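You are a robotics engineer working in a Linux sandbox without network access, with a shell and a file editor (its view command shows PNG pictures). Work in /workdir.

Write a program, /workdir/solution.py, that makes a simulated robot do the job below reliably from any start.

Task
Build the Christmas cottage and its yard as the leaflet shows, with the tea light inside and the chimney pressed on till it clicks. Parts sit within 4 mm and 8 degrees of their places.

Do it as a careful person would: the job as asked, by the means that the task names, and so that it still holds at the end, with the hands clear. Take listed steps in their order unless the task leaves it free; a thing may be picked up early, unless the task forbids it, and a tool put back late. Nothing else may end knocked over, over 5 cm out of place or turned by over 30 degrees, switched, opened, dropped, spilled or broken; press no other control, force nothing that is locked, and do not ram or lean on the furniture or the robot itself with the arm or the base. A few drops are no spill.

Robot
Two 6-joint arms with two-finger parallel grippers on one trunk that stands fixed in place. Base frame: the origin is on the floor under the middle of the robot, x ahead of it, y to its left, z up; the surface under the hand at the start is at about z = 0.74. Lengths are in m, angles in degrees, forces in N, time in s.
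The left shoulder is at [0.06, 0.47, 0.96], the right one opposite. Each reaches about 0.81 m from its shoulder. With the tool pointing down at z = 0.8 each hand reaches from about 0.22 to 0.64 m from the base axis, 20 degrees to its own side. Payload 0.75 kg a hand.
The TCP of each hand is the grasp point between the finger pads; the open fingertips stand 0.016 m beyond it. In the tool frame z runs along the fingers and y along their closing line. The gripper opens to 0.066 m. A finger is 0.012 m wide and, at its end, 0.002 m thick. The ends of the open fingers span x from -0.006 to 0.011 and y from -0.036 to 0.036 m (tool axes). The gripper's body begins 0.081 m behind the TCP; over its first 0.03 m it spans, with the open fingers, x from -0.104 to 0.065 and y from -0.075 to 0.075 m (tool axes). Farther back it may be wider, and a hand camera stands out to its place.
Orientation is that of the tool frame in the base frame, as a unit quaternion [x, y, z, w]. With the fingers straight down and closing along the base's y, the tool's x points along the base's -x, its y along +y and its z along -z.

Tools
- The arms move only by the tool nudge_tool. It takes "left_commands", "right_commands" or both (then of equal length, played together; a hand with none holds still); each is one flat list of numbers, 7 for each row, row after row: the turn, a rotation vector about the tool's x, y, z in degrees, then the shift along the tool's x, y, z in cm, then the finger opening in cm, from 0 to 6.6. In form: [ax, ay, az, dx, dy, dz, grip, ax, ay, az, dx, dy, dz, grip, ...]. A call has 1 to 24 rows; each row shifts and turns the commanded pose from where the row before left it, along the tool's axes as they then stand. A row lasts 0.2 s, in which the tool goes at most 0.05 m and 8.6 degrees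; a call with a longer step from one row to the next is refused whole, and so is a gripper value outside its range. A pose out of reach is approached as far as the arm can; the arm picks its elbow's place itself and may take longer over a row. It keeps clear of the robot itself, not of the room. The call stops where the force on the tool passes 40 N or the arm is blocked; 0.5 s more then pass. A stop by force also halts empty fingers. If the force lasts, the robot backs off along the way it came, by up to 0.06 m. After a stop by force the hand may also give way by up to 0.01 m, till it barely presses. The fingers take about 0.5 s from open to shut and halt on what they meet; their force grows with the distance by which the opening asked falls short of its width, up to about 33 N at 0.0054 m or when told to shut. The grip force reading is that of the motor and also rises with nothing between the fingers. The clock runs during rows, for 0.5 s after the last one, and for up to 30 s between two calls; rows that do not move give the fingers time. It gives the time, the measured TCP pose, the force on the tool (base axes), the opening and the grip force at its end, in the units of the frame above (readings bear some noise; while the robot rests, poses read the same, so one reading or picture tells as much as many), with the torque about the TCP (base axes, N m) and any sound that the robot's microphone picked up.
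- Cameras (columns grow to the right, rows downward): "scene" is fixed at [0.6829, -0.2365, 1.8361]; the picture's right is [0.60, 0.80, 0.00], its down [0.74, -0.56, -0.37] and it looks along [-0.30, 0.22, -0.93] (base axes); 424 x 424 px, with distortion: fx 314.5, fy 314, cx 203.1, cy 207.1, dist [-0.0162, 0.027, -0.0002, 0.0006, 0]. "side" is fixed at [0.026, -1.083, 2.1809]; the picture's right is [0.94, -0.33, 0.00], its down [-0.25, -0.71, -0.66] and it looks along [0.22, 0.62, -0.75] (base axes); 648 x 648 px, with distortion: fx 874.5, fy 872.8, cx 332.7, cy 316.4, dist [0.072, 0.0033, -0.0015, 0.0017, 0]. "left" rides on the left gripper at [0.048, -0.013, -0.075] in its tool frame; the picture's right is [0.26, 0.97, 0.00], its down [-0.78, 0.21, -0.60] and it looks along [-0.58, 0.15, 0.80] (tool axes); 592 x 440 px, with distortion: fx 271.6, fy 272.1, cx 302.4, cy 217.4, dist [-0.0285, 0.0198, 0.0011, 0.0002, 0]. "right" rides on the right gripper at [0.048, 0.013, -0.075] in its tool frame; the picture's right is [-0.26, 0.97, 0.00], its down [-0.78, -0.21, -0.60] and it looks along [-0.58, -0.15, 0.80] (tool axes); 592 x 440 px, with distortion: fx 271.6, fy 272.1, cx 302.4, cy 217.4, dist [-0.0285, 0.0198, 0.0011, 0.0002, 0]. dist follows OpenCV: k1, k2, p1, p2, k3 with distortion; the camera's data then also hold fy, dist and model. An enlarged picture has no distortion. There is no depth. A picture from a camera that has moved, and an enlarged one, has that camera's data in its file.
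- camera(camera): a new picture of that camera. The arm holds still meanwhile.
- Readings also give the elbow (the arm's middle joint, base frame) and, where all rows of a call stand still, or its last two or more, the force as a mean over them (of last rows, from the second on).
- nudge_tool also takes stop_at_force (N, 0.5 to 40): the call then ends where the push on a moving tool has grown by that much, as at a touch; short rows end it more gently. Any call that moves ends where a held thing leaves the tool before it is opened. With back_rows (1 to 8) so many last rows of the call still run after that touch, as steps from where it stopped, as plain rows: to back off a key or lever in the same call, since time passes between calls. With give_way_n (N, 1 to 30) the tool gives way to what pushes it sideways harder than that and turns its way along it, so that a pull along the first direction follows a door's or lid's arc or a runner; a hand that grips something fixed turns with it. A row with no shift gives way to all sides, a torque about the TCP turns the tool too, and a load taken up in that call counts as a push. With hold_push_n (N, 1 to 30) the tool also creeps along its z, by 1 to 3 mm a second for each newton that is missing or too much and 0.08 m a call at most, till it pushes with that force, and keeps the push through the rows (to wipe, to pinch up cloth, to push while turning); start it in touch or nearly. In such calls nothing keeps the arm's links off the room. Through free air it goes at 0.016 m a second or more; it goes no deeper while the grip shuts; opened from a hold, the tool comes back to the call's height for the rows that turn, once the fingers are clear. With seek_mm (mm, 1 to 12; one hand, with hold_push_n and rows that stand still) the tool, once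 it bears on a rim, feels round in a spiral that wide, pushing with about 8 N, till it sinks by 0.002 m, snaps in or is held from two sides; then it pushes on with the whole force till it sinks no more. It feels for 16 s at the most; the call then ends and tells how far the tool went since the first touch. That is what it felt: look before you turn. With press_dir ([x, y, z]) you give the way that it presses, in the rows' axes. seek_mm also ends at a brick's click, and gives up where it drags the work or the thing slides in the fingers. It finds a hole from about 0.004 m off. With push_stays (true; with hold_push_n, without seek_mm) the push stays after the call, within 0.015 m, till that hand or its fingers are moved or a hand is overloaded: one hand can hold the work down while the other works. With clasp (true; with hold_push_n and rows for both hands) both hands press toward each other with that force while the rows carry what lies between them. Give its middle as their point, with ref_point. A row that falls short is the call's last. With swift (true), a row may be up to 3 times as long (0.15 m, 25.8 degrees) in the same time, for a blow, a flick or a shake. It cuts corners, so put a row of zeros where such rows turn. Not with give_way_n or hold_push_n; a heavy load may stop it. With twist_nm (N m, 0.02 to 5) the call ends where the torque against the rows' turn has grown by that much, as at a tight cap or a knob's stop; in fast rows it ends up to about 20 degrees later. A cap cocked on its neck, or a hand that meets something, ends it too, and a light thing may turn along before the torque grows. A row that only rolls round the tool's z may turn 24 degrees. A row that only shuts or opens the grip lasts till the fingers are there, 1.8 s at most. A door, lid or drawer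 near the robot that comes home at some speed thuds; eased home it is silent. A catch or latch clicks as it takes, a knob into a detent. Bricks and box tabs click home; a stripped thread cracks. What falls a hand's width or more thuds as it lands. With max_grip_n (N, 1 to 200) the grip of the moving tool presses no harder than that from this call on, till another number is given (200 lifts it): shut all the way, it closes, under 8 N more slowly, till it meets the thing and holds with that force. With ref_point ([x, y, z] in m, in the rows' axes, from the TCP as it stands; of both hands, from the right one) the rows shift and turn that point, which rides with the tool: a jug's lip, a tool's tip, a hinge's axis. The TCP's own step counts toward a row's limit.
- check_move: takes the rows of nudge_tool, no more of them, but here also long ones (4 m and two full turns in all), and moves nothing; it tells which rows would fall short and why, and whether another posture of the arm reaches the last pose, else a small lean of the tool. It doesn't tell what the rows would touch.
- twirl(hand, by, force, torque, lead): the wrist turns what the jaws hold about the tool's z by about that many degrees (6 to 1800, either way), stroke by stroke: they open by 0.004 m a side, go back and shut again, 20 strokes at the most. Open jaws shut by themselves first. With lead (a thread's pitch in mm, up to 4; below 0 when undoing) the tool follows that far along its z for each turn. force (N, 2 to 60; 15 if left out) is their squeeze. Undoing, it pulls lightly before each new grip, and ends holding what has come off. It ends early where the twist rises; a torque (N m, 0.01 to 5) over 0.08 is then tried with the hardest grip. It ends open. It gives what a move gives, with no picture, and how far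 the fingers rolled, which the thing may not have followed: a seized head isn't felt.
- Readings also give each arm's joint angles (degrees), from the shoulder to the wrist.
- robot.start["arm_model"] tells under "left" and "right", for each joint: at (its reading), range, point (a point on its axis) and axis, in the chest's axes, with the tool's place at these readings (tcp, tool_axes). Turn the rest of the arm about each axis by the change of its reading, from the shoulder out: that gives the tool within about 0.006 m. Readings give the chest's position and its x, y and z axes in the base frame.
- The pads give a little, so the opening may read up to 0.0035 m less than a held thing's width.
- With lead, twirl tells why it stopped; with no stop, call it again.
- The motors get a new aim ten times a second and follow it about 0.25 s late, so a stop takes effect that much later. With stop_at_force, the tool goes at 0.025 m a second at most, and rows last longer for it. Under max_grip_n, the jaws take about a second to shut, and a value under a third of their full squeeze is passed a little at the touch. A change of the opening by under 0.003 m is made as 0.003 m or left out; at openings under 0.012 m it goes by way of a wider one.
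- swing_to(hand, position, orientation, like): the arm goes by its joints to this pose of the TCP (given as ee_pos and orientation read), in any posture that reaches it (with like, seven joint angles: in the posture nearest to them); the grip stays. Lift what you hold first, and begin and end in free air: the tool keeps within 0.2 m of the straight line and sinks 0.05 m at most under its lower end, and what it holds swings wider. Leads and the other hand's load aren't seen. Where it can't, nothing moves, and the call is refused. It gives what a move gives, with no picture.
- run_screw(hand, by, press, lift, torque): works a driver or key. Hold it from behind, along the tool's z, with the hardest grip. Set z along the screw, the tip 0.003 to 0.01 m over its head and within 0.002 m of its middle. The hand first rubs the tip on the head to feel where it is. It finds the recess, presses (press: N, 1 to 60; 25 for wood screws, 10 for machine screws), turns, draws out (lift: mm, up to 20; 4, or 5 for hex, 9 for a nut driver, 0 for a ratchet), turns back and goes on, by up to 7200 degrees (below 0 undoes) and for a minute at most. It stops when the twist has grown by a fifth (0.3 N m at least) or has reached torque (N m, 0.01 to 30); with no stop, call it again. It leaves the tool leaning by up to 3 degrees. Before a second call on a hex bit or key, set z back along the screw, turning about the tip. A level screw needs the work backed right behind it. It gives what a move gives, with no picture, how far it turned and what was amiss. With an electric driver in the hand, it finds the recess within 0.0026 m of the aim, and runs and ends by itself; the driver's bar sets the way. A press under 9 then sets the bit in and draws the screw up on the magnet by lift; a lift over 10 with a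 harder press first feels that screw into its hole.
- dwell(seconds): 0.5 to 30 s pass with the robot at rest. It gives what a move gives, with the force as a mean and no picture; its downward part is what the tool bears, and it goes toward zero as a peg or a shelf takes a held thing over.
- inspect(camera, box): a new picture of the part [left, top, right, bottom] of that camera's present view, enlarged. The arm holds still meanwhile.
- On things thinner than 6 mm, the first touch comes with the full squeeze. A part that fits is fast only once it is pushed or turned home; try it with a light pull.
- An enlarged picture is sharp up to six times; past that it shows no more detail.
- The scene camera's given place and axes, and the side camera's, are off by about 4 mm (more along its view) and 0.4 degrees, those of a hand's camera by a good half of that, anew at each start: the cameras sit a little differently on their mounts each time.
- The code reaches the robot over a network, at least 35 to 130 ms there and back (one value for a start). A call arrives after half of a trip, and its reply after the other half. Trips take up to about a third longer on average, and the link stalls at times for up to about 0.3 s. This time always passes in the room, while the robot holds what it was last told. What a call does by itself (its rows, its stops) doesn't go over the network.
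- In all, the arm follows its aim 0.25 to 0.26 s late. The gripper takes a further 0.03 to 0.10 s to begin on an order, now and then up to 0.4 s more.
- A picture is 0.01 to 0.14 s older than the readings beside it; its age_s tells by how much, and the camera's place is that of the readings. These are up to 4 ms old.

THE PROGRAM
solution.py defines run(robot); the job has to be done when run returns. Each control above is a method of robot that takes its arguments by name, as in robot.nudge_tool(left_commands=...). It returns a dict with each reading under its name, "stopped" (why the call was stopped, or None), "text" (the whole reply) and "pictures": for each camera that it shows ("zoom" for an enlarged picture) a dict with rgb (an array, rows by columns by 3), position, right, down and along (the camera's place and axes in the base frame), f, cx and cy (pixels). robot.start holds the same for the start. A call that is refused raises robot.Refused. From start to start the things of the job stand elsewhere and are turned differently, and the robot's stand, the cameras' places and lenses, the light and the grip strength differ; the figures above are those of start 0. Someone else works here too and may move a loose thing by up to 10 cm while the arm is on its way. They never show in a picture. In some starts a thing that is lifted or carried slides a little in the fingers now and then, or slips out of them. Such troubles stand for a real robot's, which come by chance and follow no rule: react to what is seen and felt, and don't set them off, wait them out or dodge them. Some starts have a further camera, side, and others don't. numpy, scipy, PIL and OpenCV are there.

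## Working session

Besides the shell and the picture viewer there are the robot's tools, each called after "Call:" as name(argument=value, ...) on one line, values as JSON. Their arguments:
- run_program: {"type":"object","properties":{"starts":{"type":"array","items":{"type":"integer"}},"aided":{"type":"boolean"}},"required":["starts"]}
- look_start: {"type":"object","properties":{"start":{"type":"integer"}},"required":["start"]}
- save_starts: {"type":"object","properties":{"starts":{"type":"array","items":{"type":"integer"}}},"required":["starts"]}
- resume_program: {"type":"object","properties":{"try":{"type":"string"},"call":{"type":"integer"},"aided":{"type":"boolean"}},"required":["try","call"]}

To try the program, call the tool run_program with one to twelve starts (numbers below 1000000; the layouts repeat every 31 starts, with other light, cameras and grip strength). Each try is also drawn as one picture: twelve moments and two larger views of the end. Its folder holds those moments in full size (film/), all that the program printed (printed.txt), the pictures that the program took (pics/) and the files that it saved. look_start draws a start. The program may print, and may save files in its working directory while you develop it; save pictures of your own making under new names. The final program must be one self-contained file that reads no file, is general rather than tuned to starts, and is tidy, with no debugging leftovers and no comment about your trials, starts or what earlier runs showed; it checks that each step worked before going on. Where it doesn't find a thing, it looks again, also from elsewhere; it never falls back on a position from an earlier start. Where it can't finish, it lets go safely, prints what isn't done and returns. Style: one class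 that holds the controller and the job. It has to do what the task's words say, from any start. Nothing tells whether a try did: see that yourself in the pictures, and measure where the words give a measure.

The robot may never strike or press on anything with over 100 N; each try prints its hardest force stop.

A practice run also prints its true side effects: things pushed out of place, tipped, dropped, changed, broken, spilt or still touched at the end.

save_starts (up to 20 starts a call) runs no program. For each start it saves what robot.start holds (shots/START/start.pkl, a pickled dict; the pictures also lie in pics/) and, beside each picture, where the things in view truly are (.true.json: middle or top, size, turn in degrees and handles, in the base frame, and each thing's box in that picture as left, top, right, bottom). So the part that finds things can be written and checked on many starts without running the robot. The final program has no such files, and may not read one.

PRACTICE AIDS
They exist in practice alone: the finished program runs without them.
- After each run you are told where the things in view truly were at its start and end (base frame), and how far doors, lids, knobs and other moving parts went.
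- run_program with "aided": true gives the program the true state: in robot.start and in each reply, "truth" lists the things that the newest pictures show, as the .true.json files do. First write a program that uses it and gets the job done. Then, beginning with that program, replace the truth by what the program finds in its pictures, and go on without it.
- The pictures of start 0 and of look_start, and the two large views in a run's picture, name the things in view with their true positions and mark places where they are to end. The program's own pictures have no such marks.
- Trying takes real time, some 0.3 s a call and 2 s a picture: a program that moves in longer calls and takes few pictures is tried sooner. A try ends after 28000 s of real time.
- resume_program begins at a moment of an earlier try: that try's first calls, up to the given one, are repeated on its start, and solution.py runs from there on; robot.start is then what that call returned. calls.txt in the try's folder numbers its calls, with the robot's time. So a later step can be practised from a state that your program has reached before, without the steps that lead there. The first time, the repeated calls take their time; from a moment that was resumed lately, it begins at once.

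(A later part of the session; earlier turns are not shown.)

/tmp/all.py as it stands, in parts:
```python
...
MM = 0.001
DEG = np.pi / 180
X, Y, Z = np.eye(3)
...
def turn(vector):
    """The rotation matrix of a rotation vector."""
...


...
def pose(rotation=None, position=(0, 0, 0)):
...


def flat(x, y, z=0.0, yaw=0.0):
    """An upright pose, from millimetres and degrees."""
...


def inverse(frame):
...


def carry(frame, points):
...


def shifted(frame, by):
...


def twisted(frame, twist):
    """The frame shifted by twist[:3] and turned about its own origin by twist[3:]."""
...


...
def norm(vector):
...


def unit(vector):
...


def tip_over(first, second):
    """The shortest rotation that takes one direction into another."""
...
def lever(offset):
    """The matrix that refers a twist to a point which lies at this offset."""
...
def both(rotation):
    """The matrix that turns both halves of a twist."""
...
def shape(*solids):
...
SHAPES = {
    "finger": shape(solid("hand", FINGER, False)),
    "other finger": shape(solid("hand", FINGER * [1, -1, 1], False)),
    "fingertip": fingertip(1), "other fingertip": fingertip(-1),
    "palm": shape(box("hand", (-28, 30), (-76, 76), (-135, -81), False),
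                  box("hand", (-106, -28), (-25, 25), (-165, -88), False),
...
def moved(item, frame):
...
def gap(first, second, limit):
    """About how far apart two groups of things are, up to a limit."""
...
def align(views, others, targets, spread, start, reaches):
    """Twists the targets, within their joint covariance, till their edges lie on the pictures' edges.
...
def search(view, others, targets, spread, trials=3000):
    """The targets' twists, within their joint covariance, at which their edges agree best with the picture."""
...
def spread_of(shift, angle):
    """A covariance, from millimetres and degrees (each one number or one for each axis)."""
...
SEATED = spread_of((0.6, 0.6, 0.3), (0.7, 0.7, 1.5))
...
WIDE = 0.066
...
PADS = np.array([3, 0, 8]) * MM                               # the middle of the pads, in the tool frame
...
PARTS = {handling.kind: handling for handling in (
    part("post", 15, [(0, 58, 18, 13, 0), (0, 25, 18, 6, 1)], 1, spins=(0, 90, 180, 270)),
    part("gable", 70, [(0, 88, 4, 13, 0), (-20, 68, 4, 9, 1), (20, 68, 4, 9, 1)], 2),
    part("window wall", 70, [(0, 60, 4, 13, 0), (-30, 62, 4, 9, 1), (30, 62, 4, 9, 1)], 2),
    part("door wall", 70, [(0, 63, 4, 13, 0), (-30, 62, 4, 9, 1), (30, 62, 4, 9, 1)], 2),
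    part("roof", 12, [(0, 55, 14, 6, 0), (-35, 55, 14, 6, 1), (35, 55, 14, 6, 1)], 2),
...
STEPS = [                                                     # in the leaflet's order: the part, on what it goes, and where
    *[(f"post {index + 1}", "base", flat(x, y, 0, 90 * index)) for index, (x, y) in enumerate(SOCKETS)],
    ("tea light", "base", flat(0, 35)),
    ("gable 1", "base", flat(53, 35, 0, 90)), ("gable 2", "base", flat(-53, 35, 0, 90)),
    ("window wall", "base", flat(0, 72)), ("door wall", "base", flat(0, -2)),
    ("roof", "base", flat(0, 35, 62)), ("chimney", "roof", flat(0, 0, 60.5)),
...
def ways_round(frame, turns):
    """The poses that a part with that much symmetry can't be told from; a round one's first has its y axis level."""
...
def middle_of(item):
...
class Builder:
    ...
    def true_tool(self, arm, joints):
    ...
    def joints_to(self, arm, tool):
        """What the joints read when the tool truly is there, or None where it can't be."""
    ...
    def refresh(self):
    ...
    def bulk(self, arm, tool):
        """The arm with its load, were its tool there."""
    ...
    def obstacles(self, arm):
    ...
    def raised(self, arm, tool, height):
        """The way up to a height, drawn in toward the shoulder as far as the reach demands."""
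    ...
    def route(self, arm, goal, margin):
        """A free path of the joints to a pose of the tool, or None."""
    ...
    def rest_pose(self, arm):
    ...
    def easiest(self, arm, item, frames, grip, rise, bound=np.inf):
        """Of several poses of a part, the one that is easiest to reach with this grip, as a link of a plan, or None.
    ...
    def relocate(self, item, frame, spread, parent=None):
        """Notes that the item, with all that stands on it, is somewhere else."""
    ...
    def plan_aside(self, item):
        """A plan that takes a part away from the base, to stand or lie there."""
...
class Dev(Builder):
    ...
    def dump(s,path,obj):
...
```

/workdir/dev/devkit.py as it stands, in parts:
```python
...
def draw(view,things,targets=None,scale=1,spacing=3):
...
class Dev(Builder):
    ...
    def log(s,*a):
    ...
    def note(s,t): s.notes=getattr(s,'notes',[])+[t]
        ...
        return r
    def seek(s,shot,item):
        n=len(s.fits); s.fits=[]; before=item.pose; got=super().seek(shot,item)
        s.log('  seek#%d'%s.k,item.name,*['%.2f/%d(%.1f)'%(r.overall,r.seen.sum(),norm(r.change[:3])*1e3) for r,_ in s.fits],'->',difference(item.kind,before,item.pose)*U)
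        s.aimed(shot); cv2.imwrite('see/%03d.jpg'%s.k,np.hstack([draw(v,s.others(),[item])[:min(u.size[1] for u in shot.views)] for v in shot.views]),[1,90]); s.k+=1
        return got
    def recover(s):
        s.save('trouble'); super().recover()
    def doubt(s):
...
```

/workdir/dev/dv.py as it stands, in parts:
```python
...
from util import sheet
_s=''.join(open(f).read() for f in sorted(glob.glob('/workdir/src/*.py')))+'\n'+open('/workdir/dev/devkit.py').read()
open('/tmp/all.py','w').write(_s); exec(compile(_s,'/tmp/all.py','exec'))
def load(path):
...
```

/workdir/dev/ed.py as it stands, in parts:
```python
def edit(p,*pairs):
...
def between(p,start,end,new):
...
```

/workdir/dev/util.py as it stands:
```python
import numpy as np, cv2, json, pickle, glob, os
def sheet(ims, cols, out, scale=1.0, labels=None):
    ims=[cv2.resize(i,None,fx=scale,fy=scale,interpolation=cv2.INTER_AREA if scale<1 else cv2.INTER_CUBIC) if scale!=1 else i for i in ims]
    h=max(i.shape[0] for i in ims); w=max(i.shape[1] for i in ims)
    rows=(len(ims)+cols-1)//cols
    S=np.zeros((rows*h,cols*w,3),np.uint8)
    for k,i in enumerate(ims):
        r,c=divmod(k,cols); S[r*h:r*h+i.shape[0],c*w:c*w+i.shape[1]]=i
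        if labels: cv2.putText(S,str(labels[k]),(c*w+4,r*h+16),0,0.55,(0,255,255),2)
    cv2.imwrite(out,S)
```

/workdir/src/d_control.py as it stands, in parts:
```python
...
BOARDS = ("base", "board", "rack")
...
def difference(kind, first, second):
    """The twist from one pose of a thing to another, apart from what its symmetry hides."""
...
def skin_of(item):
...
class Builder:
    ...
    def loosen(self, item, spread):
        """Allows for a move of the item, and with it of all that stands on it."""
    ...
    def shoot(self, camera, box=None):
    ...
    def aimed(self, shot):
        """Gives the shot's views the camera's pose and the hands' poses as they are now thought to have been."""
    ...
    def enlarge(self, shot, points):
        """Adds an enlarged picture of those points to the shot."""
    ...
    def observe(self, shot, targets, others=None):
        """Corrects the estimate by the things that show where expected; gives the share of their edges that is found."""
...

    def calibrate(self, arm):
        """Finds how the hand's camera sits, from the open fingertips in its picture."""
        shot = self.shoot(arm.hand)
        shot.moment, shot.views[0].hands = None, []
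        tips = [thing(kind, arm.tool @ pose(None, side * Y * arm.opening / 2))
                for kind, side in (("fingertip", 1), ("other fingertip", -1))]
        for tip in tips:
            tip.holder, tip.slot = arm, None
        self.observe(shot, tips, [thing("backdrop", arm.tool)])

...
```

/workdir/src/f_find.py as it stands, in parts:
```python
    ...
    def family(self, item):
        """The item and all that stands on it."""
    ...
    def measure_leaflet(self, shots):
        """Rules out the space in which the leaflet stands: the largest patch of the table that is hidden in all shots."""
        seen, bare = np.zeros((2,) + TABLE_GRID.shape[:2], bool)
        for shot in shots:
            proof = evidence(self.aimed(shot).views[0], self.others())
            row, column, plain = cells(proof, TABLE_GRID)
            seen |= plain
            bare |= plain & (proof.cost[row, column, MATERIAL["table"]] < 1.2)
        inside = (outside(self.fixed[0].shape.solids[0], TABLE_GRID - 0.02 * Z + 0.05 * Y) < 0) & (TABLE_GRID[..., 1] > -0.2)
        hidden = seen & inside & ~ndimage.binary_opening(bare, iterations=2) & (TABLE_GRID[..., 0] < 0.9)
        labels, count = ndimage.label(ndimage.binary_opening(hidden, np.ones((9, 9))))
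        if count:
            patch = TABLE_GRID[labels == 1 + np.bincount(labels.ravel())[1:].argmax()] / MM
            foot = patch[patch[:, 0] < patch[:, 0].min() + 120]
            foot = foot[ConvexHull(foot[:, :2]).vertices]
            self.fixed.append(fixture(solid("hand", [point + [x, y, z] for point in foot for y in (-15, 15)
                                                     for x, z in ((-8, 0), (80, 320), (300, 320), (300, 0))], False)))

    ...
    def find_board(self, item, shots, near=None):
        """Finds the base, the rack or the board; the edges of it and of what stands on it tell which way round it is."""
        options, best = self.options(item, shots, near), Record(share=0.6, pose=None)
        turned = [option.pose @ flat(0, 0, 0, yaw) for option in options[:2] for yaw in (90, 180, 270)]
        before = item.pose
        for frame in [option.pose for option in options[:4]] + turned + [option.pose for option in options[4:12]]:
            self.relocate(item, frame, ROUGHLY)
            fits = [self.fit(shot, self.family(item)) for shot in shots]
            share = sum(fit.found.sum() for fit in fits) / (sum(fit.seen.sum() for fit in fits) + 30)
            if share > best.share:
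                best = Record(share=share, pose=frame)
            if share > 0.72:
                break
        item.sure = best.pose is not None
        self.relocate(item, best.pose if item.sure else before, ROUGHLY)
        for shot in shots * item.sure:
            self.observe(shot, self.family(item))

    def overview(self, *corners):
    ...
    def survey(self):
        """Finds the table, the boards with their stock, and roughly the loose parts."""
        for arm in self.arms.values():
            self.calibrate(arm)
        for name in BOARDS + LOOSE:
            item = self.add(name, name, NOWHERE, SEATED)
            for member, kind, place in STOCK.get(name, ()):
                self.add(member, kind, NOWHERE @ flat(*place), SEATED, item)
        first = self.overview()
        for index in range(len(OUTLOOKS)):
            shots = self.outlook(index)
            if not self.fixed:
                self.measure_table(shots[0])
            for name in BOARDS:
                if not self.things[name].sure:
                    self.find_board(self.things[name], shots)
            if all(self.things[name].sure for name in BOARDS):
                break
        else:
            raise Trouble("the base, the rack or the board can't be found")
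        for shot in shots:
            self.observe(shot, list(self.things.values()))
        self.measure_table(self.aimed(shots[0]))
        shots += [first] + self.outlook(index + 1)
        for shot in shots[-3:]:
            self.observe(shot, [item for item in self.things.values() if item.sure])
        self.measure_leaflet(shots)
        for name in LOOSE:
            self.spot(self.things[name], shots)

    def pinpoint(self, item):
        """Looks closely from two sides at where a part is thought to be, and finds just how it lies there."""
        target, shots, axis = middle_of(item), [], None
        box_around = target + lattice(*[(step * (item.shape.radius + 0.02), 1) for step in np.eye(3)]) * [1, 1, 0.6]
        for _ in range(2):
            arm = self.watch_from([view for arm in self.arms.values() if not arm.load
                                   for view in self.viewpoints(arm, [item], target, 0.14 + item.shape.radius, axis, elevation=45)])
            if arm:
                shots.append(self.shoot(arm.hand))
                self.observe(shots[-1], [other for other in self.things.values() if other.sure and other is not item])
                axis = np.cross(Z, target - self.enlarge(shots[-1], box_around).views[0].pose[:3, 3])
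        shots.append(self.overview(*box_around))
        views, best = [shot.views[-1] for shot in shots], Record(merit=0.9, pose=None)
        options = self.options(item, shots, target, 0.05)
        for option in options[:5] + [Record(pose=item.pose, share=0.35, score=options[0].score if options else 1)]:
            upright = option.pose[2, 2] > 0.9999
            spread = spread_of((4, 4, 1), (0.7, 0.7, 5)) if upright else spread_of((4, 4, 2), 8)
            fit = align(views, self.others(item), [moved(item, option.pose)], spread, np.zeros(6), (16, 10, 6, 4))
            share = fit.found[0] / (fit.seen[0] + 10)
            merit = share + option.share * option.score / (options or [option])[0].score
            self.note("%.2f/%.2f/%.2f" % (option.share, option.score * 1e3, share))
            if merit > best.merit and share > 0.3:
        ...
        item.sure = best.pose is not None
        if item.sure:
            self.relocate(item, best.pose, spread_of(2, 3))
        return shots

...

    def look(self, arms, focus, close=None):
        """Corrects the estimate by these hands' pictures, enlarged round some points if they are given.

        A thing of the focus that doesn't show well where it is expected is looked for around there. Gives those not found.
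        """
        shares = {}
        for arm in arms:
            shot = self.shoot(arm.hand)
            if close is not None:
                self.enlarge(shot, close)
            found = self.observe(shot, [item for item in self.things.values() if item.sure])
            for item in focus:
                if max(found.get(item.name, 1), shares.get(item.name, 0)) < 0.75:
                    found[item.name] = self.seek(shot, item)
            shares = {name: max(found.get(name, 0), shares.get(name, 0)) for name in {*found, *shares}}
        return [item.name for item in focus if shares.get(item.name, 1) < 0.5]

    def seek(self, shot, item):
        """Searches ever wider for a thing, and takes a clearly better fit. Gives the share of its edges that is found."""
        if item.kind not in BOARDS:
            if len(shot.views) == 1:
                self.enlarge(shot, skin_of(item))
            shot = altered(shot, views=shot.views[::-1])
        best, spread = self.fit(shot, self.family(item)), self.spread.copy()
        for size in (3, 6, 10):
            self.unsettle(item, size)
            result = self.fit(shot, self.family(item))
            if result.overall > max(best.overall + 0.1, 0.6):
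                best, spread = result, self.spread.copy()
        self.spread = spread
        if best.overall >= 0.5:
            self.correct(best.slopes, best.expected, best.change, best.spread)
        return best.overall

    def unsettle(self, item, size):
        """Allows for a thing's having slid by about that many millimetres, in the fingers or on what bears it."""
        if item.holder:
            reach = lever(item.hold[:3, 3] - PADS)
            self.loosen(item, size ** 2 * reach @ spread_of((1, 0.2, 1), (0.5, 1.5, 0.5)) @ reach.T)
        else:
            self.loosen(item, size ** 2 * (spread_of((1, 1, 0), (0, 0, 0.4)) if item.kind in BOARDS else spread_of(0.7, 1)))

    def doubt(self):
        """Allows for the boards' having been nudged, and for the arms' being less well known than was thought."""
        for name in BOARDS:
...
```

```bash
cd /workdir/dev && export OMP_NUM_THREADS=1 OPENBLAS_NUM_THREADS=1 && cat > t30.py <<'E'
# joint multi-start recovery of a held part that slid or pivoted
from dv import *
class Up(pickle.Unpickler):
    def persistent_load(p,k): return SHAPES.get(k)
def groups():
    last=None
    for f in sorted(glob.glob('../runs/027_start1[13]/see/*.pkl')):
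        try: r=Up(open(f,'rb')).load()
        except Exception: continue
        r.f=f; r.k=int(f[-7:-4])
        if not r.held: continue
        if last and r.k==last[-1].k+1 and len(last)==1 and r.held==last[0].held and norm(r.view.pose[:3,3]-last[0].view.pose[:3,3])>.02: last.append(r); continue
        if last: yield last
        last=[r]
rng=np.random.default_rng(0); rows=[]
for g in list(groups())[int(sys.argv[1])::int(sys.argv[2])]:
    r=g[-1]; views=[x.view for x in g]
    for v in views: v.rgb=cv2.imdecode(v.rgb,1).astype(np.float32)
    it=r.things[r.held[0]]; others=[t for t in r.things.values() if t is not it]+r.fixed
    fs=[h for h in views[-1].hands if h.kind=='finger']; fg=min(fs,key=lambda h:norm(h.pose[:3,3]-middle_of(it)))
    og=min([h for h in views[-1].hands if h.kind=='other finger'],key=lambda h:norm(h.pose[:3,3]-fg.pose[:3,3]))
    pads=pose(fg.pose[:3,:3],(carry(fg.pose,PADS)+carry(og.pose,PADS))/2)
    def slid(p,x,z,a): return pads@pose(turn(Y*a*DEG),np.array([x,0,z])*MM)@inverse(pads)@p
    def S(p):
        L=lever(p[:3,3]-pads[:3,3])@both(pads[:3,:3]); return L@spread_of((1,.2,1),(.5,1.5,.5))@L.T
    def fit(p,size,se=False,re=(7,4,2.5)):
        t=moved(it,p); E=size**2*S(p)+spread_of(.4,.2); c=search(views[0],others,[t],E) if se else np.zeros(6); a=align(views,others,[t],E,c,re)
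        return Record(share=(a.found.sum()+15)/(a.seen.sum()+20),found=a.found.sum(),seen=a.seen.sum(),pose=twisted(p,a.change))
    t0=fit(it.pose,1); p0=t0.pose; out=[]; dn=unit((-Z@pads[:3,:3])*[1,0,1]); T=time.time()
    for x,z,a in ((0,0,0),(4*dn[0],4*dn[2],0),(10*dn[0],10*dn[2],0),(0,0,8),(0,0,-20),(5*dn[2],-5*dn[0],0)):
        first=fit(slid(p0,-x,-z,-a),2,True)
        starts=[(u*dn[0]+w*dn[2],u*dn[2]-w*dn[0],b) for u,w,b in [(0,0,0),(4,0,0),(8,0,0),(12,0,0),(16,0,0),(-4,0,0),(-8,0,0),(0,4,0),(0,-4,0),(0,8,0),(0,-8,0)]+[(0,0,b) for b in (-24,-16,-8,8,16,24)]]
        cands=[fit(slid(slid(p0,-x,-z,-a),*s),2.5,False,(12,7,4,2.5)) for s in starts]
        best=max(cands,key=lambda c:c.share)
        err=lambda c:norm(carry(c.pose,it.shape.skin[it.shape.skin[:,2].argmin()]*[0,0,1])-carry(p0,it.shape.skin[it.shape.skin[:,2].argmin()]*[0,0,1]))*1e3
        out.append('%.2f %4.1f>%.2f %4.1f%s'%(first.share,err(first),best.share,err(best),'*' if err(best)>2 else ' '))
        rows.append((len(views),len(out)-1,first.share,err(first),best.share,err(best),first.found,best.found))
    print(r.f[17:],'%-11s'%it.name,len(views),'%.1fs'%((time.time()-T)/6),' | '.join(out),flush=True)
pickle.dump(rows,open('/tmp/t30_%s.pkl'%sys.argv[1],'wb'))
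E
(python t30.py 0 2 > /tmp/o0 2>&1 &  python t30.py 1 2 > /tmp/o1 2>&1; wait); cut -c1-190 /tmp/o0
```

```text
11/see/036.pkl post 1      1 0.4s 0.91  0.1>0.91  0.5  | 0.91  0.5>0.92  0.8  | 0.68  8.5>0.91  0.1  | 0.91  0.2>0.91  0.1  | 0.36 23.2>0.91  0.0  | 0.89  0.7>0.91  0.2 
11/see/050.pkl post 3      1 0.3s 0.91  0.1>0.92  0.3  | 0.92  0.4>0.93  0.7  | 0.67  8.6>0.92  0.3  | 0.91  0.1>0.91  0.1  | 0.36 24.2>0.91  0.0  | 0.92  0.8>0.93  0.6 
11/see/066.pkl tea light   2 0.5s 0.76  0.0>0.79  0.1  | 0.80  0.2>0.79  0.1  | 0.77  0.4>0.79  0.2  | 0.77  1.0>0.79  1.0  | 0.40  4.2>0.80  0.8  | 0.77  0.0>0.79  0.1 
11/see/086.pkl gable 2     2 0.7s 0.96  0.0>0.96  0.0  | 0.96  0.0>0.96  0.0  | 0.71 11.8>0.96  0.0  | 0.95  0.0>0.96  0.0  | 0.30 20.5>0.96  0.0  | 0.96  0.0>0.96  0.0 
11/see/108.pkl door wall   2 0.9s 0.90  0.0>0.91  0.1  | 0.89  0.0>0.91  0.1  | 0.53 11.6>0.90  0.0  | 0.90  0.0>0.91  0.0  | 0.21 11.0>0.90  0.0  | 0.90  0.0>0.91  0.1 
11/see/133.pkl chimney     2 0.4s 0.94  0.0>0.94  0.0  | 0.94  0.0>0.94  0.0  | 0.76  5.1>0.94  0.0  | 0.88  0.7>0.94  0.1  | 0.48  5.7>0.95  0.1  | 0.94  0.0>0.95  0.0 
11/see/151.pkl pink tree   2 0.7s 0.85  0.3>0.85  0.5  | 0.84  0.4>0.85  0.2  | 0.63  7.1>0.84  0.4  | 0.81  3.3>0.85  0.2  | 0.52  8.5>0.85  0.5  | 0.84  0.1>0.84  0.4 
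11/see/157.pkl pink tree   1 0.5s 0.88  0.2>0.87  0.2  | 0.85  0.5>0.87  0.2  | 0.48 15.0>0.87  0.3  | 0.88  0.1>0.87  0.2  | 0.31 24.9>0.86  0.2  | 0.85  0.3>0.88  0.1 
11/see/160.pkl pink tree   2 0.7s 0.85  0.5>0.89  0.2  | 0.84  0.6>0.85  0.5  | 0.40 12.5>0.87  0.2  | 0.86  0.3>0.89  0.2  | 0.28 24.5>0.85  0.5  | 0.86  0.2>0.86  0.4 
11/see/174.pkl red tree    2 0.7s 0.93  0.1>0.94  0.4  | 0.94  0.4>0.94  0.3  | 0.66  6.3>0.94  0.2  | 0.93  0.2>0.93  0.1  | 0.73 13.2>0.93  0.1  | 0.91  0.4>0.94  0.3 
11/see/184.pkl snowman     1 0.5s 0.95  0.0>0.95  0.0  | 0.95  0.1>0.95  0.1  | 0.95  0.3>0.95  0.0  | 0.95  0.2>0.95  0.2  | 0.53 16.8>0.95  0.1  | 0.95  0.0>0.95  0.0 
11/see/191.pkl snowman     2 1.0s 0.90  0.0>0.90  0.0  | 0.89  0.0>0.90  0.0  | 0.90  0.1>0.90  0.0  | 0.89  0.0>0.90  0.1  | 0.31 17.3>0.90  0.1  | 0.90  0.0>0.92  0.1 
11/see/200.pkl lamp        2 0.8s 0.96  0.0>0.96  0.0  | 0.97  0.0>0.96  0.0  | 0.50  5.7>0.96  0.0  | 0.96  0.0>0.96  0.0  | 0.43 15.2>0.96  0.0  | 0.96  0.0>0.96  0.0 
11/see/218.pkl fence 2     2 1.0s 0.90  0.0>0.91  0.0  | 0.90  0.0>0.91  0.0  | 0.65  5.5>0.90  0.0  | 0.87  0.2>0.90  0.0  | 0.47 11.5>0.91  0.0  | 0.91  0.0>0.90  0.0 
11/see/223.pkl fence 2     1 0.4s 0.92  0.2>0.92  0.3  | 0.92  1.8>0.92  0.3  | 0.50  9.8>0.92  0.9  | 0.86  2.2>0.92  0.3  | 0.48 12.7>0.92  0.5  | 0.92  2.2>0.92  0.2 
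13/see/049.pkl post 2      2 0.8s 0.90  0.0>0.90  0.0  | 0.90  0.0>0.90  0.0  | 0.55 13.1>0.90  0.0  | 0.90  0.0>0.90  0.0  | 0.32 11.9>0.90  0.0  | 0.90  0.0>0.90  0.0 
13/see/065.pkl post 4      1 0.4s 0.93  0.0>0.93  0.0  | 0.88  2.9>0.93  0.0  | 0.68  7.7>0.93  0.4  | 0.90  0.3>0.93  0.0  | 0.43 23.3>0.93  0.2  | 0.91  1.0>0.93  0.2 
13/see/081.pkl gable 1     2 0.8s 0.95  0.0>0.95  0.0  | 0.95  0.0>0.95  0.0  | 0.67 11.8>0.95  0.0  | 0.95  0.0>0.95  0.0  | 0.33 19.0>0.95  0.0  | 0.95  0.0>0.95  0.0 
13/see/112.pkl window wall 2 0.9s 0.97  0.1>0.97  0.1  | 0.97  0.1>0.97  0.1  | 0.66 11.6>0.97  0.1  | 0.97  0.1>0.97  0.1  | 0.27  8.1>0.97  0.1  | 0.97  0.0>0.97  0.1 
13/see/137.pkl roof        2 1.4s 0.87  0.0>0.87  0.0  | 0.87  0.0>0.87  0.0  | 0.54  1.4>0.87  0.0  | 0.87  0.0>0.87  0.0  | 0.24 12.6>0.87  0.0  | 0.87  0.0>0.87  0.0 
13/see/150.pkl chimney     1 0.3s 0.85  0.1>0.94  3.9* | 0.86  0.3>0.94  3.9* | 0.37  7.8>0.84  0.3  | 0.69  3.1>0.94  1.7  | 0.74  7.0>0.88  8.9* | 0.72  1.9>0.86  1.2 
13/see/165.pkl green tree  1 0.3s 0.89  0.3>0.89  6.9* | 0.88  1.5>0.90  6.0* | 0.75  7.9>0.89  1.8  | 0.87 12.7>0.90 17.6* | 0.93 33.3>0.92 32.4* | 0.91  4.3>0.91  5.2*
13/see/173.pkl green tree  2 1.0s 0.84  0.0>0.86  0.1  | 0.85  0.1>0.86  0.1  | 0.62  5.3>0.85  0.0  | 0.84  0.0>0.85  0.0  | 0.43 12.1>0.86  0.0  | 0.85  0.0>0.85  0.0 
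13/see/191.pkl red tree    2 0.9s 0.91  0.0>0.91  0.0  | 0.92  0.0>0.91  0.0  | 0.60  5.3>0.92  0.0  | 0.91  0.1>0.92  0.1  | 0.60  8.8>0.91  0.0  | 0.92  0.0>0.92  0.0 
13/see/226.pkl snowman     1 0.5s 0.95  0.1>0.95  0.1  | 0.95  0.1>0.95  0.1  | 0.68  5.4>0.95  0.1  | 0.95  0.6>0.95  0.1  | 0.54 15.7>0.95  0.2  | 0.95  0.2>0.95  0.1 
13/see/242.pkl fence 1     2 0.7s 0.93  0.0>0.93  0.0  | 0.91  0.4>0.93  0.0  | 0.43  8.5>0.95  0.2  | 0.81  2.7>0.93  0.0  | 0.55 13.0>0.87  2.2* | 0.86  3.3>0.93  0.0 
```

```bash
cd /workdir/dev && python - <<'E'
import pickle,numpy as np
R=np.array(pickle.load(open('/tmp/t30_0.pkl','rb'))+pickle.load(open('/tmp/t30_1.pkl','rb')))
nv,case,s0,e0,s1,e1,f0,f1=R.T
for g,fr in ((0.1,0),(0.06,0),(0.06,1),(0.04,1),(0.04,1.04),(0.03,1.02)):
    acc=(s1>s0+g)&(f1>fr*f0); e=np.where(acc,e1,e0)
    print(g,fr,*['v%d: '%v+' '.join('%d/%d'%((e[(nv==v)&(case==c)]>2).sum(),((nv==v)&(case==c)).sum()) for c in range(6)) for v in (1,2)],'worse',((e>e0+1)).sum())
E
```

```text
0.1 0 v1: 0/14 2/14 2/14 4/14 3/14 3/14 v2: 1/37 1/37 1/37 3/37 2/37 2/37 worse 1
0.06 0 v1: 1/14 3/14 2/14 4/14 2/14 3/14 v2: 1/37 1/37 1/37 2/37 2/37 1/37 worse 3
0.06 1 v1: 1/14 3/14 2/14 4/14 2/14 3/14 v2: 1/37 1/37 1/37 2/37 2/37 1/37 worse 3
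0.04 1 v1: 1/14 2/14 1/14 3/14 2/14 3/14 v2: 1/37 1/37 1/37 2/37 2/37 1/37 worse 3
0.04 1.04 v1: 1/14 2/14 1/14 3/14 2/14 3/14 v2: 1/37 1/37 1/37 2/37 2/37 1/37 worse 3
0.03 1.02 v1: 1/14 2/14 1/14 2/14 2/14 3/14 v2: 1/37 1/37 1/37 1/37 2/37 1/37 worse 4
```

```bash
cd /workdir/dev && grep '\*' /tmp/o1 | cut -c1-190; python - <<'E'
import sys; sys.path.insert(0,'/workdir/dev')
import cv2,numpy as np
from util import sheet
import inspect; print(inspect.getsource(sheet))
E
```

```text
13/see/168.pkl green tree  1 0.3s 0.89  0.5>0.92  4.6* | 0.90  2.6>0.92  4.6* | 0.87  6.6>0.93 10.2* | 0.87  4.3>0.91  1.4  | 0.84 10.5>0.92  1.4  | 0.88  5.0>0.92  5.6*
13/see/205.pkl red tree    2 0.9s 0.93  2.5>0.93  2.6* | 0.93  2.6>0.93  2.6* | 0.66  4.8>0.93  2.6* | 0.93  2.5>0.93  2.5* | 0.58 10.3>0.93  2.5* | 0.92  2.5>0.93  2.5*
def sheet(ims, cols, out, scale=1.0, labels=None):
    ims=[cv2.resize(i,None,fx=scale,fy=scale,interpolation=cv2.INTER_AREA if scale<1 else cv2.INTER_CUBIC) if scale!=1 else i for i in ims]
    h=max(i.shape[0] for i in ims); w=max(i.shape[1] for i in ims)
    rows=(len(ims)+cols-1)//cols
    S=np.zeros((rows*h,cols*w,3),np.uint8)
    for k,i in enumerate(ims):
        r,c=divmod(k,cols); S[r*h:r*h+i.shape[0],c*w:c*w+i.shape[1]]=i
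        if labels: cv2.putText(S,str(labels[k]),(c*w+4,r*h+16),0,0.55,(0,255,255),2)
    cv2.imwrite(out,S)
```

```bash
cd /workdir && export OMP_NUM_THREADS=1 OPENBLAS_NUM_THREADS=1 && cat dev/ed.py && python - <<'E'
import sys; sys.path.insert(0,'dev')
from ed import *
between('src/f_find.py','    def look(self','    def doubt(self','''    def look(self, arms, focus, close=None):
        """Corrects the estimate by these hands' pictures, enlarged round some points if they are given.

        A thing of the focus that doesn't show well where it is expected is looked for around there. Gives those not found.
        """
        shots = [self.shoot(arm.hand) if close is None else self.enlarge(self.shoot(arm.hand), close) for arm in arms]
        shares = self.observe_all(shots)
        for item in focus:
            if self.seek(shots, item):
                shares.update(self.observe_all(shots, self.family(item)))
        return [item.name for item in focus if shares.get(item.name, 1) < 0.5]

    def seek(self, shots, item):
        """Tries the ways in which a thing may have slid, and takes one that fits the shots clearly better, if any."""
        members, (pivot, twists) = self.family(item), self.leeway(item)
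        others = self.others(*members)

        def fitted(twist):
            change = twisted(pivot, twist) @ inverse(pivot)
            first, *borne = (moved(member, change @ member.pose) for member in members)
            root = 2.5 * lever((first.pose - pivot)[:3, 3]) @ twists
            fit = align([self.aimed(shot).views[0 if item.kind in BOARDS else -1] for shot in shots], others + borne, [first],
                        root @ root.T + spread_of(0.4, 0.2), np.zeros(6), (12, 7, 4, 2.5) if twist.any() else (4, 2.5))
            return Record(pose=twisted(first.pose, fit.change), found=fit.found[0], share=(fit.found[0] + 15) / (fit.seen[0] + 20))

        if fitted(np.zeros(6)).share > (0.86 if item.holder else 0.74):
            return False
        for shot in shots:
            if len(shot.views) == 1 and item.kind not in BOARDS:
                self.enlarge(shot, skin_of(item))
        present = fitted(np.zeros(6))
        fits = [fitted(size * twist) for twist in twists.T for size in (-16, -12, -8, -4, 4, 8, 12, 16)
                if abs(size) * norm(twist * np.repeat([1, 2 * item.shape.radius], 3)) > 2.5 * MM]
        best = max((fit for fit in [present] + fits if fit.found >= present.found), key=lambda fit: fit.share)
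        self.note("%.2f>%.2f" % (present.share, best.share))
        if best.share < max(present.share + 0.12 / len(shots), 0.55):
            return False
        change = twisted(item.pose, difference(item.kind, item.pose, best.pose)) @ inverse(item.pose)
        for member in members:
            member.pose = change @ member.pose
        if item.holder:
            item.hold = inverse(item.holder.tool) @ item.pose
        self.unsettle(item, 2)
        return True

    def leeway(self, item):
        """A pivot, and as columns the twists about it by which a thing may slide a little, in the fingers or where it stands."""
        if not item.holder:
            spread = spread_of((1, 1, 0), (0, 0, 0.4)) if item.kind in BOARDS else spread_of(0.7, 1)
            return pose(None, item.pose[:3, 3]), np.sqrt(spread)
        closing = item.holder.tool[:3, 1]
        level = unit(np.cross(closing, Z))
        return (pose(None, carry(item.holder.tool, PADS)),
                both(np.c_[level, closing, np.cross(level, closing)]) @ np.sqrt(spread_of((1, 0.2, 1), (0.5, 1.5, 0.5))))

    def unsettle(self, item, size):
        """Allows for a thing's having slid by about that many millimetres."""
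        pivot, twists = self.leeway(item)
        axes = item.holder.tool[:3, :3] if item.holder else np.eye(3)
        root = size * both(axes.T) @ lever((item.pose - pivot)[:3, 3]) @ twists
        self.loosen(item, root @ root.T)

''')
edit('src/d_control.py',('''    def calibrate(self, arm):''','''    def observe_all(self, shots, targets=None):
        """Observes some things, or all whose poses are known, in each shot; gives each one's best share."""
        found = [self.observe(shot, targets or [item for item in self.things.values() if item.sure]) for shot in shots]
        return {name: max(shares.get(name, 0) for shares in found) for name in set().union(*found)}

    def calibrate(self, arm):'''))
edit('src/f_find.py',
('''        for shot in shots * item.sure:
            self.observe(shot, self.family(item))
''','''        if item.sure:
            self.observe_all(shots, self.family(item))
'''),
('''        for shot in shots:
            self.observe(shot, list(self.things.values()))
''','''        self.observe_all(shots)
'''),
('''        for shot in shots[-3:]:
            self.observe(shot, [item for item in self.things.values() if item.sure])
''','''        self.observe_all(shots[-3:])
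'''),
('''            for shot in shots:
                self.observe(shot, [other for other in self.things.values() if other.sure])
''','''            self.observe_all(shots)
'''),
('''                self.observe(shots[-1], [other for other in self.things.values() if other.sure and other is not item])
''','''                self.observe_all(shots[-1:])
'''))
between('dev/devkit.py','    def seek(s,','    def recover(s)','''    def seek(s,shots,item):
        before=item.pose; s.notes=[]; got=super().seek(shots,item)
        if s.notes:
            s.log('  seek#%d'%s.k,item.name,*s.notes,*(['->',difference(item.kind,before,item.pose)*U] if got else [])); s.notes=[]
            V=[s.aimed(h).views[-1] for h in shots]; cv2.imwrite('see/%03d.jpg'%s.k,np.hstack([draw(v,s.others(),[item])[:min(u.size[1] for u in V)] for v in V]),[1,90]); s.k+=1
        return got
''')
E
grep -n "pinpoint(" src/*.py; sed -n '/def look(self/,/def doubt/p' src/f_find.py | tail -8
```

```text
def edit(p,*pairs):
    p='/workdir/'+p; s=open(p).read()
    for a,b in pairs:
        assert s.count(a)==1,(p,a[:70],s.count(a))
        s=s.replace(a,b)
    open(p,'w').write(s)
def between(p,start,end,new):
    p='/workdir/'+p; s=open(p).read(); i=s.index(start); j=s.index(end,i+1) if end else len(s)
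    open(p,'w').write(s[:i]+new+s[j:])
src/f_find.py:133:    def pinpoint(self, item):
src/f_find.py:167:                self.pinpoint(item)
    def unsettle(self, item, size):
        """Allows for a thing's having slid by about that many millimetres."""
        pivot, twists = self.leeway(item)
        axes = item.holder.tool[:3, :3] if item.holder else np.eye(3)
        root = size * both(axes.T) @ lever((item.pose - pivot)[:3, 3]) @ twists
        self.loosen(item, root @ root.T)

    def doubt(self):
```

```bash
cd /workdir && grep -n "TROUBLE\|ASIDE\|PLAN\|PIN\|=====" runs/027_start15/log.txt | sed -n '/===== chimney/,/===== green/p' | cut -c1-160 | head -24; ls runs/027_start15 runs/025_start*/cp_* runs/023_start*/cp_* | head -50; cat dev/t28.py
```

```text
290:[509 828s] ===== chimney 1029s real
291:[509 828s] PLAN chimney 4.0s none
292:[509 828s] PLAN chimney 3.9s none
293:[509 828s] PLAN chimney 3.9s none
294:[509 828s] PLAN chimney 3.6s none
295:[509 828s] PLAN chimney 3.3s start left -45/r0 3.16 end left -45/r0 0.29  = 6.4
296:[509 828s] ASIDE lamp
297:[509 828s] PLAN lamp 4.7s start left 59/r0 0.80 end right 75/r1 0.13 meet 75/r1 0.0 = 6.3
298:[509 828s] TROUBLE there is no free way
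300:[510 861s] ASIDE lamp
301:[510 861s] PLAN lamp 4.5s start left 59/r0 0.81 end right 75/r1 0.13 meet 75/r1 0.0 = 6.3
302:[510 861s] TROUBLE there is no free way
304:[510 861s] ASIDE lamp
305:[510 861s] PLAN lamp 4.5s start left 59/r0 0.81 end right 75/r1 0.13 meet 75/r1 0.0 = 6.3
306:[510 861s] TROUBLE there is no free way
308:[510 861s] ASIDE lamp
309:[510 861s] PLAN lamp 4.5s start left 59/r0 0.81 end right 75/r1 0.13 meet 75/r1 0.0 = 6.3
310:[510 861s] TROUBLE there is no free way
312:[510 861s] TROUBLE there is no free way
314:[510 861s] PLAN chimney 3.8s none
315:[510 861s] PLAN chimney 3.8s none
316:[510 861s] PLAN chimney 3.9s none
317:[510 861s] PLAN chimney 4.0s none
318:[510 861s] PLAN chimney 3.5s start left -45/r0 3.16 end left -45/r0 0.29  = 6.4
runs/023_start1/cp_drag_267.pkl
runs/023_start1/cp_failchimney_1348.pkl
runs/023_start1/cp_failtealight_763.pkl
runs/023_start1/cp_located_257.pkl
runs/023_start4/cp_drag_72.pkl
runs/023_start4/cp_failredtree_541.pkl
runs/023_start4/cp_failtealight_220.pkl
runs/023_start4/cp_located_62.pkl
runs/023_start5/cp_drag_111.pkl
runs/023_start5/cp_failchimney_751.pkl
runs/023_start5/cp_failgreentree_770.pkl
runs/023_start5/cp_located_80.pkl
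runs/023_start8/cp_drag_74.pkl
runs/023_start8/cp_failchimney_513.pkl
runs/023_start8/cp_failpinktree_543.pkl
runs/023_start8/cp_located_63.pkl
runs/023_start9/cp_drag_76.pkl
runs/023_start9/cp_faildoorwall_968.pkl
runs/023_start9/cp_located_66.pkl
runs/025_start0/cp_drag_76.pkl
runs/025_start0/cp_failredtree_913.pkl
runs/025_start0/cp_failsnowman_956.pkl
runs/025_start0/cp_located_66.pkl
runs/025_start10/cp_drag_73.pkl
runs/025_start10/cp_failpinktree_686.pkl
runs/025_start10/cp_located_63.pkl
runs/025_start12/cp_drag_83.pkl
runs/025_start12/cp_located_63.pkl
runs/025_start14/cp_drag_77.pkl
runs/025_start14/cp_failchimney_478.pkl
runs/025_start14/cp_failsnowman_797.pkl
runs/025_start14/cp_located_67.pkl
runs/025_start2/cp_drag_91.pkl
runs/025_start2/cp_located_68.pkl
runs/025_start3/cp_drag_75.pkl
runs/025_start3/cp_faillamp_2796.pkl
runs/025_start3/cp_located_64.pkl
runs/025_start6/cp_drag_72.pkl
runs/025_start6/cp_located_61.pkl
runs/025_start7/cp_drag_102.pkl
runs/025_start7/cp_failchimney_500.pkl
runs/025_start7/cp_failpinktree_752.pkl
runs/025_start7/cp_failredtree_1116.pkl
runs/025_start7/cp_located_71.pkl

runs/027_start15:
calls.txt
film.png
log.txt
printed.txt
# plans every step from the state after the drag, seating each part in thought
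from dv import *
for f in sys.argv[1:]:
    b=load(f); b.log=lambda *a:None; out=[]; t=time.time()
    for n,p,s in STEPS:
        it=b.things[n]; seat=b.things[p].pose@s
        if it.pose[2,3]<0: out.append(n+':lost'); continue
        pl=b.plan_for(it,seat)
        out.append('%s:%s'%(n[:4]+n[-1]*n[-1].isdigit(),'%.0f%s r%d>%d'%(pl.cost,'S' if pl.stopover else 'H' if pl.meeting else '',pl.start.grip.rank,pl.end.grip.rank) if pl else 'NONE')) if not pl or pl.cost>4 or 'tree' in n else 0
        it.pose=seat; it.done=True; it.parent=b.things[p]
    print(f.split('/')[2],(b.things['base'].pose[:2,3]*1e3).round(),' '.join(out),'%.0fs'%(time.time()-t),flush=True)
```

```bash
cd /workdir && ls shots shots/15 shots/15/pics 2>/dev/null | head -50; python - <<'E'
import json,glob
seen={}
for f in glob.glob('/workdir/shots/15/**/*.true.json',recursive=True):
    d=json.load(open(f))
    for t in (d['things'] if isinstance(d,dict) else d): seen[t['name']]=t
for n,t in seen.items(): print(n,{k:v for k,v in t.items() if k not in('name','box')})
E
grep -n "PIN#\|drag" runs/027_start15/log.txt | cut -c1-130 | head
```

```text
shots:
0
1
10
11
12
13
14
15
2
3
4
5
6
7
8
9

shots/15:
pics
start.pkl

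shots/15/pics:
000_left.json
000_left.png
000_left.true.json
000_right.json
000_right.png
000_right.true.json
000_scene.json
000_scene.png
000_scene.true.json
000_side.json
000_side.png
000_side.true.json
snowy yard base {'centre': [0.49, 0.115, 0.752], 'size': [0.26, 0.204, 0.025], 'yaw': -90.0, 'tilt': 0, 'foot_top_z': [0.74, 0.765]}
grooved corner post {'centre': [0.326, 0.365, 0.785], 'size': [0.018, 0.018, 0.085], 'yaw': -103.0, 'tilt': 0, 'foot_top_z': [0.743, 0.828]}
door wall {'centre': [0.422, 0.511, 0.793], 'size': [0.096, 0.007, 0.07], 'yaw': -103.0, 'tilt': 0, 'foot_top_z': [0.758, 0.828]}
window wall {'centre': [0.392, 0.384, 0.793], 'size': [0.096, 0.004, 0.07], 'yaw': -103.0, 'tilt': 0, 'foot_top_z': [0.758, 0.828]}
gable wall {'centre': [0.558, 0.5, 0.812], 'size': [0.064, 0.004, 0.108], 'yaw': -103.0, 'tilt': 0, 'foot_top_z': [0.758, 0.866]}
battery tea light {'centre': [0.361, -0.112, 0.776], 'size': [0.038, 0.038, 0.036], 'yaw': 124.0, 'tilt': 0, 'foot_top_z': [0.758, 0.794]}
cottage roof {'centre': [0.551, 0.38, 0.785], 'size': [0.14, 0.121, 0.072], 'yaw': 77.0, 'tilt': 9, 'foot_top_z': [0.74, 0.83]}
picket fence {'centre': [0.413, -0.247, 0.77], 'size': [0.072, 0.009, 0.048], 'yaw': -93.0, 'tilt': 0, 'foot_top_z': [0.746, 0.794]}
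green brush tree {'centre': [0.623, -0.151, 0.798], 'size': [0.042, 0.042, 0.117], 'yaw': 31.0, 'tilt': 0, 'foot_top_z': [0.74, 0.857]}
pink brush tree {'centre': [0.562, -0.174, 0.786], 'size': [0.034, 0.034, 0.08], 'yaw': -93.0, 'tilt': 0, 'foot_top_z': [0.746, 0.826]}
red brush tree {'centre': [0.559, -0.326, 0.788], 'size': [0.038, 0.038, 0.097], 'yaw': 152.0, 'tilt': 0, 'foot_top_z': [0.74, 0.837]}
20:[27 60s] PIN#19 green tree True [ 623.17 -153.66  798.71] tilt 0 0.61/2.63/0.86 0.39/1.55/0.88 0.37/1.46/0.53 0.35/1.45/0.50 0.
23:[35 71s] PIN#22 pink tree True [ 561.67 -176.67  786.21] tilt 0 0.70/1.83/0.78 0.43/1.15/0.39 0.45/1.10/0.46 0.41/1.05/0.50 0.3
26:[44 86s] PIN#25 red tree True [ 559.71 -328.97  788.95] tilt 0 0.67/1.63/0.83 0.52/0.84/0.51 0.43/0.78/0.85 0.39/0.64/0.46 0.26
29:[54 110s] PIN#28 tea light True [ 360.33 -115.17  776.27] tilt 0 0.58/2.06/0.89 0.56/1.94/0.90 0.48/1.50/0.47 0.42/1.41/0.29 0.
32:[65 136s] PIN#31 chimney True [509.43 -92.64 768.2 ] tilt 85 0.20/0.32/0.88 0.13/0.23/0.42 0.14/0.21/0.33 0.35/0.32/0.83
33:[65 136s] drag [0.49 0.11 0.76] [-0.11 -0.    0.  ]
37:[76 159s] drag [0.37 0.11 0.76] [ 0. -0.  0.]
249:[443 737s] PIN#121 roof True [540.38 374.87 793.34] tilt 0 0.64/20.75/0.49 0.21/7.19/0.15 0.23/6.88/0.12 0.13/4.33/0.10 0.12/3
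```

```bash
cd /workdir/dev && export OMP_NUM_THREADS=1 OPENBLAS_NUM_THREADS=1 && cat > t31.py <<'E'
from dv import *
b=load('../runs/025_start0/cp_drag*'); T=b.things
b.fixed=b.fixed[:3]
b.relocate(T['rack'],flat(422,511,758,-103)@flat(65,50),SEATED); b.relocate(T['board'],flat(562,-176.7,758,-93)@flat(5,-95),SEATED); b.relocate(T['base'],flat(369,114,760,-90),SEATED)
T['green tree'].pose=flat(623,-153,752); T['pink tree'].pose=flat(562,-176.7,758); T['red tree'].pose=flat(559,-329,752)
c=T['chimney']; c.pose=pose(tip_over(Z,unit(np.array([-.7,.7,.08])))); c.pose[:3,3]=np.array([509.4,-92.6,768.2])*MM-c.pose[:3,:3]@c.shape.middle
for n,p,s in STEPS[:10]: T[n].pose=T[p].pose@s; T[n].parent=T[p]; T[n].done=True
for a in b.arms.values(): a.joints=b.joints_to(a,b.rest_pose(a)); a.opening=a.grip=0.03
b.refresh()
lamp=T['lamp']; p=b.plan_aside(lamp); l=p.start; arm=l.arm; goal=shifted(l.frame@l.grip.pose,.045*Z)
for op in (0.03,WIDE):
    arm.opening=op; arm.grip=l.opening
    print(op,l.opening,b.joints_to(arm,goal)/DEG,[bool(b.route(arm,goal,m)) for m in (.025,.02,.012,.005)],[(o.name,round(gap(b.bulk(arm,goal),[o],.03)*1e3,1)) for o in b.obstacles(arm) if gap(b.bulk(arm,goal),[o],.03)<.03])
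    for j in b.raised(arm,goal,1.08):
        t=b.true_tool(arm,j); print(t[:3,3]*1e3,[(o.name,round(gap(b.bulk(arm,t),[o],.03)*1e3,1)) for o in b.obstacles(arm) if gap(b.bulk(arm,t),[o],.03)<.03])
E
python t31.py
```

```text
[76 0s] PLAN lamp 4.6s start left 45/r0 0.69 end right 75/r1 0.13 meet 75/r1 0.0 = 6.2
0.03 0.035 [ 56.32  49.5   56.6  -22.15  33.72  35.16] [True, True, True, True] [('lamp', np.float64(21.2)), ('roof', np.float64(29.4))]
[469.9  -85.24 905.4 ] []
[469.9  -85.24 925.4 ] []
[469.9  -85.24 945.4 ] []
[469.9  -85.24 965.4 ] []
[469.9  -85.24 985.4 ] []
[ 469.9   -85.24 1005.4 ] []
[ 469.9   -85.24 1025.4 ] []
[ 469.9   -85.24 1045.4 ] []
[ 465.15  -78.8  1065.4 ] []
[ 458.02  -69.15 1085.4 ] []
0.066 0.035 [ 56.32  49.5   56.6  -22.15  33.72  35.16] [True, True, True, True] [('lamp', np.float64(25.8)), ('roof', np.float64(29.4))]
[469.9  -85.24 905.4 ] []
[469.9  -85.24 925.4 ] []
[469.9  -85.24 945.4 ] []
[469.9  -85.24 965.4 ] []
[469.9  -85.24 985.4 ] []
[ 469.9   -85.24 1005.4 ] []
[ 469.9   -85.24 1025.4 ] []
[ 469.9   -85.24 1045.4 ] []
[ 465.15  -78.8  1065.4 ] []
[ 458.02  -69.15 1085.4 ] []
```

```bash
cd /workdir/dev && export OMP_NUM_THREADS=1 OPENBLAS_NUM_THREADS=1 && sed -i '/^lamp=T/,$d' t31.py && cat >> t31.py <<'E'
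lamp=T['lamp']; arm=b.arms['left']
for g in PARTS['lamp'].grips:
    l=b.easiest(arm,lamp,ways_round(lamp.pose,24),g,.04,12)
    if not l: continue
    goal=shifted(l.frame@l.grip.pose,.045*Z); arm.grip=l.opening
    ok=[bool(b.route(arm,goal,m)) for m in (.025,.02,.012,.005)]
    print(g.rank,round(np.degrees(np.arctan2(-g.pose[2,0],-g.pose[2,2]))),'%.1f'%l.cost,b.joints_to(arm,goal)/DEG,ok,len(b.raised(arm,goal,1.08)))
E
python t31.py
```

```text
0 30 3.4 [52.57 62.13 25.84  1.72 63.44  1.38] [True, True, True, True] 10
0 45 0.7 [ 56.32  49.5   56.6  -22.15  33.72  35.16] [True, True, True, True] 10
0 -30 3.6 [  55.21   60.98   28.65   -8.21   63.06 -158.52] [True, True, True, True] 10
0 60 1.0 [ 65.01  59.46  45.29 -62.46  54.77  89.44] [True, True, True, True] 10
0 -45 1.0 [  59.98   53.38   49.88  -35.77   45.35 -121.69] [True, True, True, True] 10
0 -60 1.0 [ 65.26  59.39  46.47 -63.21  54.49 -89.19] [True, True, True, True] 11
```

```bash
cd /workdir && dev/lr 27 15 440 509 130 | grep -v "see#"; sed -n 498,512p runs/027_start15/calls.txt | cut -c1-200; grep -n "PLAN green\|TROUBLE" runs/027_start15/log.txt | tail -4
```

```text
[443 737s] PIN#121 roof True [540.38 374.87 793.34] tilt 0 0.64/20.75/0.49 0.21/7.19/0.15 0.23/6.88/0.12 0.13/4.33/0.10 0.12/3.97/
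[443 737s] PLAN roof 0.1s start left 10/r0 0.01 end left 10/r0 0.02  = 0.1
[451 754s] closed roof 13.20 14.00 [-0.86 -0.    0.75  0.   -0.08  0.  ]
[453 758s] PLAN roof 0.0s start left 9/r0 0.00 end left 9/r0 0.01  = 0.0
[466 780s] hover [-0.13 -0.39 14.23 -0.1  -0.01 -0.12]
[467 782s] touch [ 0.27 -0.79 13.92 -0.18 -0.1  -0.13]
[468 783s] press [-1.3  -1.41  9.27 -0.19  0.35  0.34] 4.50
[472 790s] hover [-0.2   0.92 16.46  0.06  0.11 -0.05]
[473 791s] touch [ 0.6   0.03 12.35 -0.02  0.03 -0.12]
[474 792s] press [-0.39 -0.47  8.77 -0.18  0.17  0.07] 4.50
[480 799s] hover [ 1.11 -2.16 18.32 -0.52 -0.48  0.05]
[481 801s] touch [ 0.85 -0.74 12.91 -0.29 -0.22 -0.05]
[482 802s] press [-1.73 -1.79  8.8  -0.53  0.47  0.24] 4.50
[486 808s] hover [ 0.19  1.25 13.65  0.21 -0.13  0.19]
[487 810s] touch [ 0.99  0.46 12.65  0.05 -0.29  0.18]
[488 811s] press [-2.37 -1.52  8.56 -0.53  0.45  0.07] 4.50
[492 814s]   doubt
[496 819s] hover [-0.38  1.35 15.08  0.28  0.01  0.05]
[497 821s] touch [ 0.61  0.96 11.06  0.11 -0.33  0.09]
[498 822s] press [-4.77 -4.02  6.43 -1.08  0.83  0.05] 4.50
[500 822s] level [-4.78 -4.32  6.27 -1.13  0.83  0.1 ]
[501 824s] lower -2.00 [ 0.43 -0.94  0.11 -0.3  -0.04 -0.06]
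[503 824s] lowered [ 0.05 -1.27  0.23 -0.09 -0.03 -0.02]
[509 828s] RESULT roof [ 0.24 -0.82 -0.22  0.07  0.35  0.09]
[509 828s] ===== chimney 1029s real
[509 828s] PLAN chimney 4.0s none
[509 828s] PLAN chimney 3.9s none
[509 828s] PLAN chimney 3.9s none
[509 828s] PLAN chimney 3.6s none
[509 828s] PLAN chimney 3.3s start left -45/r0 3.16 end left -45/r0 0.29  = 6.4
[509 828s] ASIDE lamp
[509 828s] PLAN lamp 4.7s start left 59/r0 0.80 end right 75/r1 0.13 meet 75/r1 0.0 = 6.3
[509 828s] TROUBLE there is no free way
498 821.9 s nudge_tool
499 822.0 s camera
500 822.3 s camera
501 823.9 s nudge_tool
502 824.0 s camera
503 824.4 s camera
504 826.4 s nudge_tool
505 828.4 s nudge_tool
506 828.5 s camera
507 828.6 s inspect
508 829.1 s camera
509 829.3 s inspect
510 861.1 s nudge_tool
511 896.6 s nudge_tool
512 900.6 s nudge_tool
381:[510 861s] TROUBLE there is no free way
385:[510 861s] PLAN green tree 7.5s start right 45/r2 0.29 end left 45/r0 0.29 meet 45/r0 0.1 = 6.5
388:[523 920s] PLAN green tree 6.9s start right 45/r2 0.00 end left 45/r0 0.29 meet 45/r0 0.1 = 6.1
396:[540 945s] PLAN green tree 0.1s start left 45/r0 0.00 end left 45/r0 0.31  = 1.0
```

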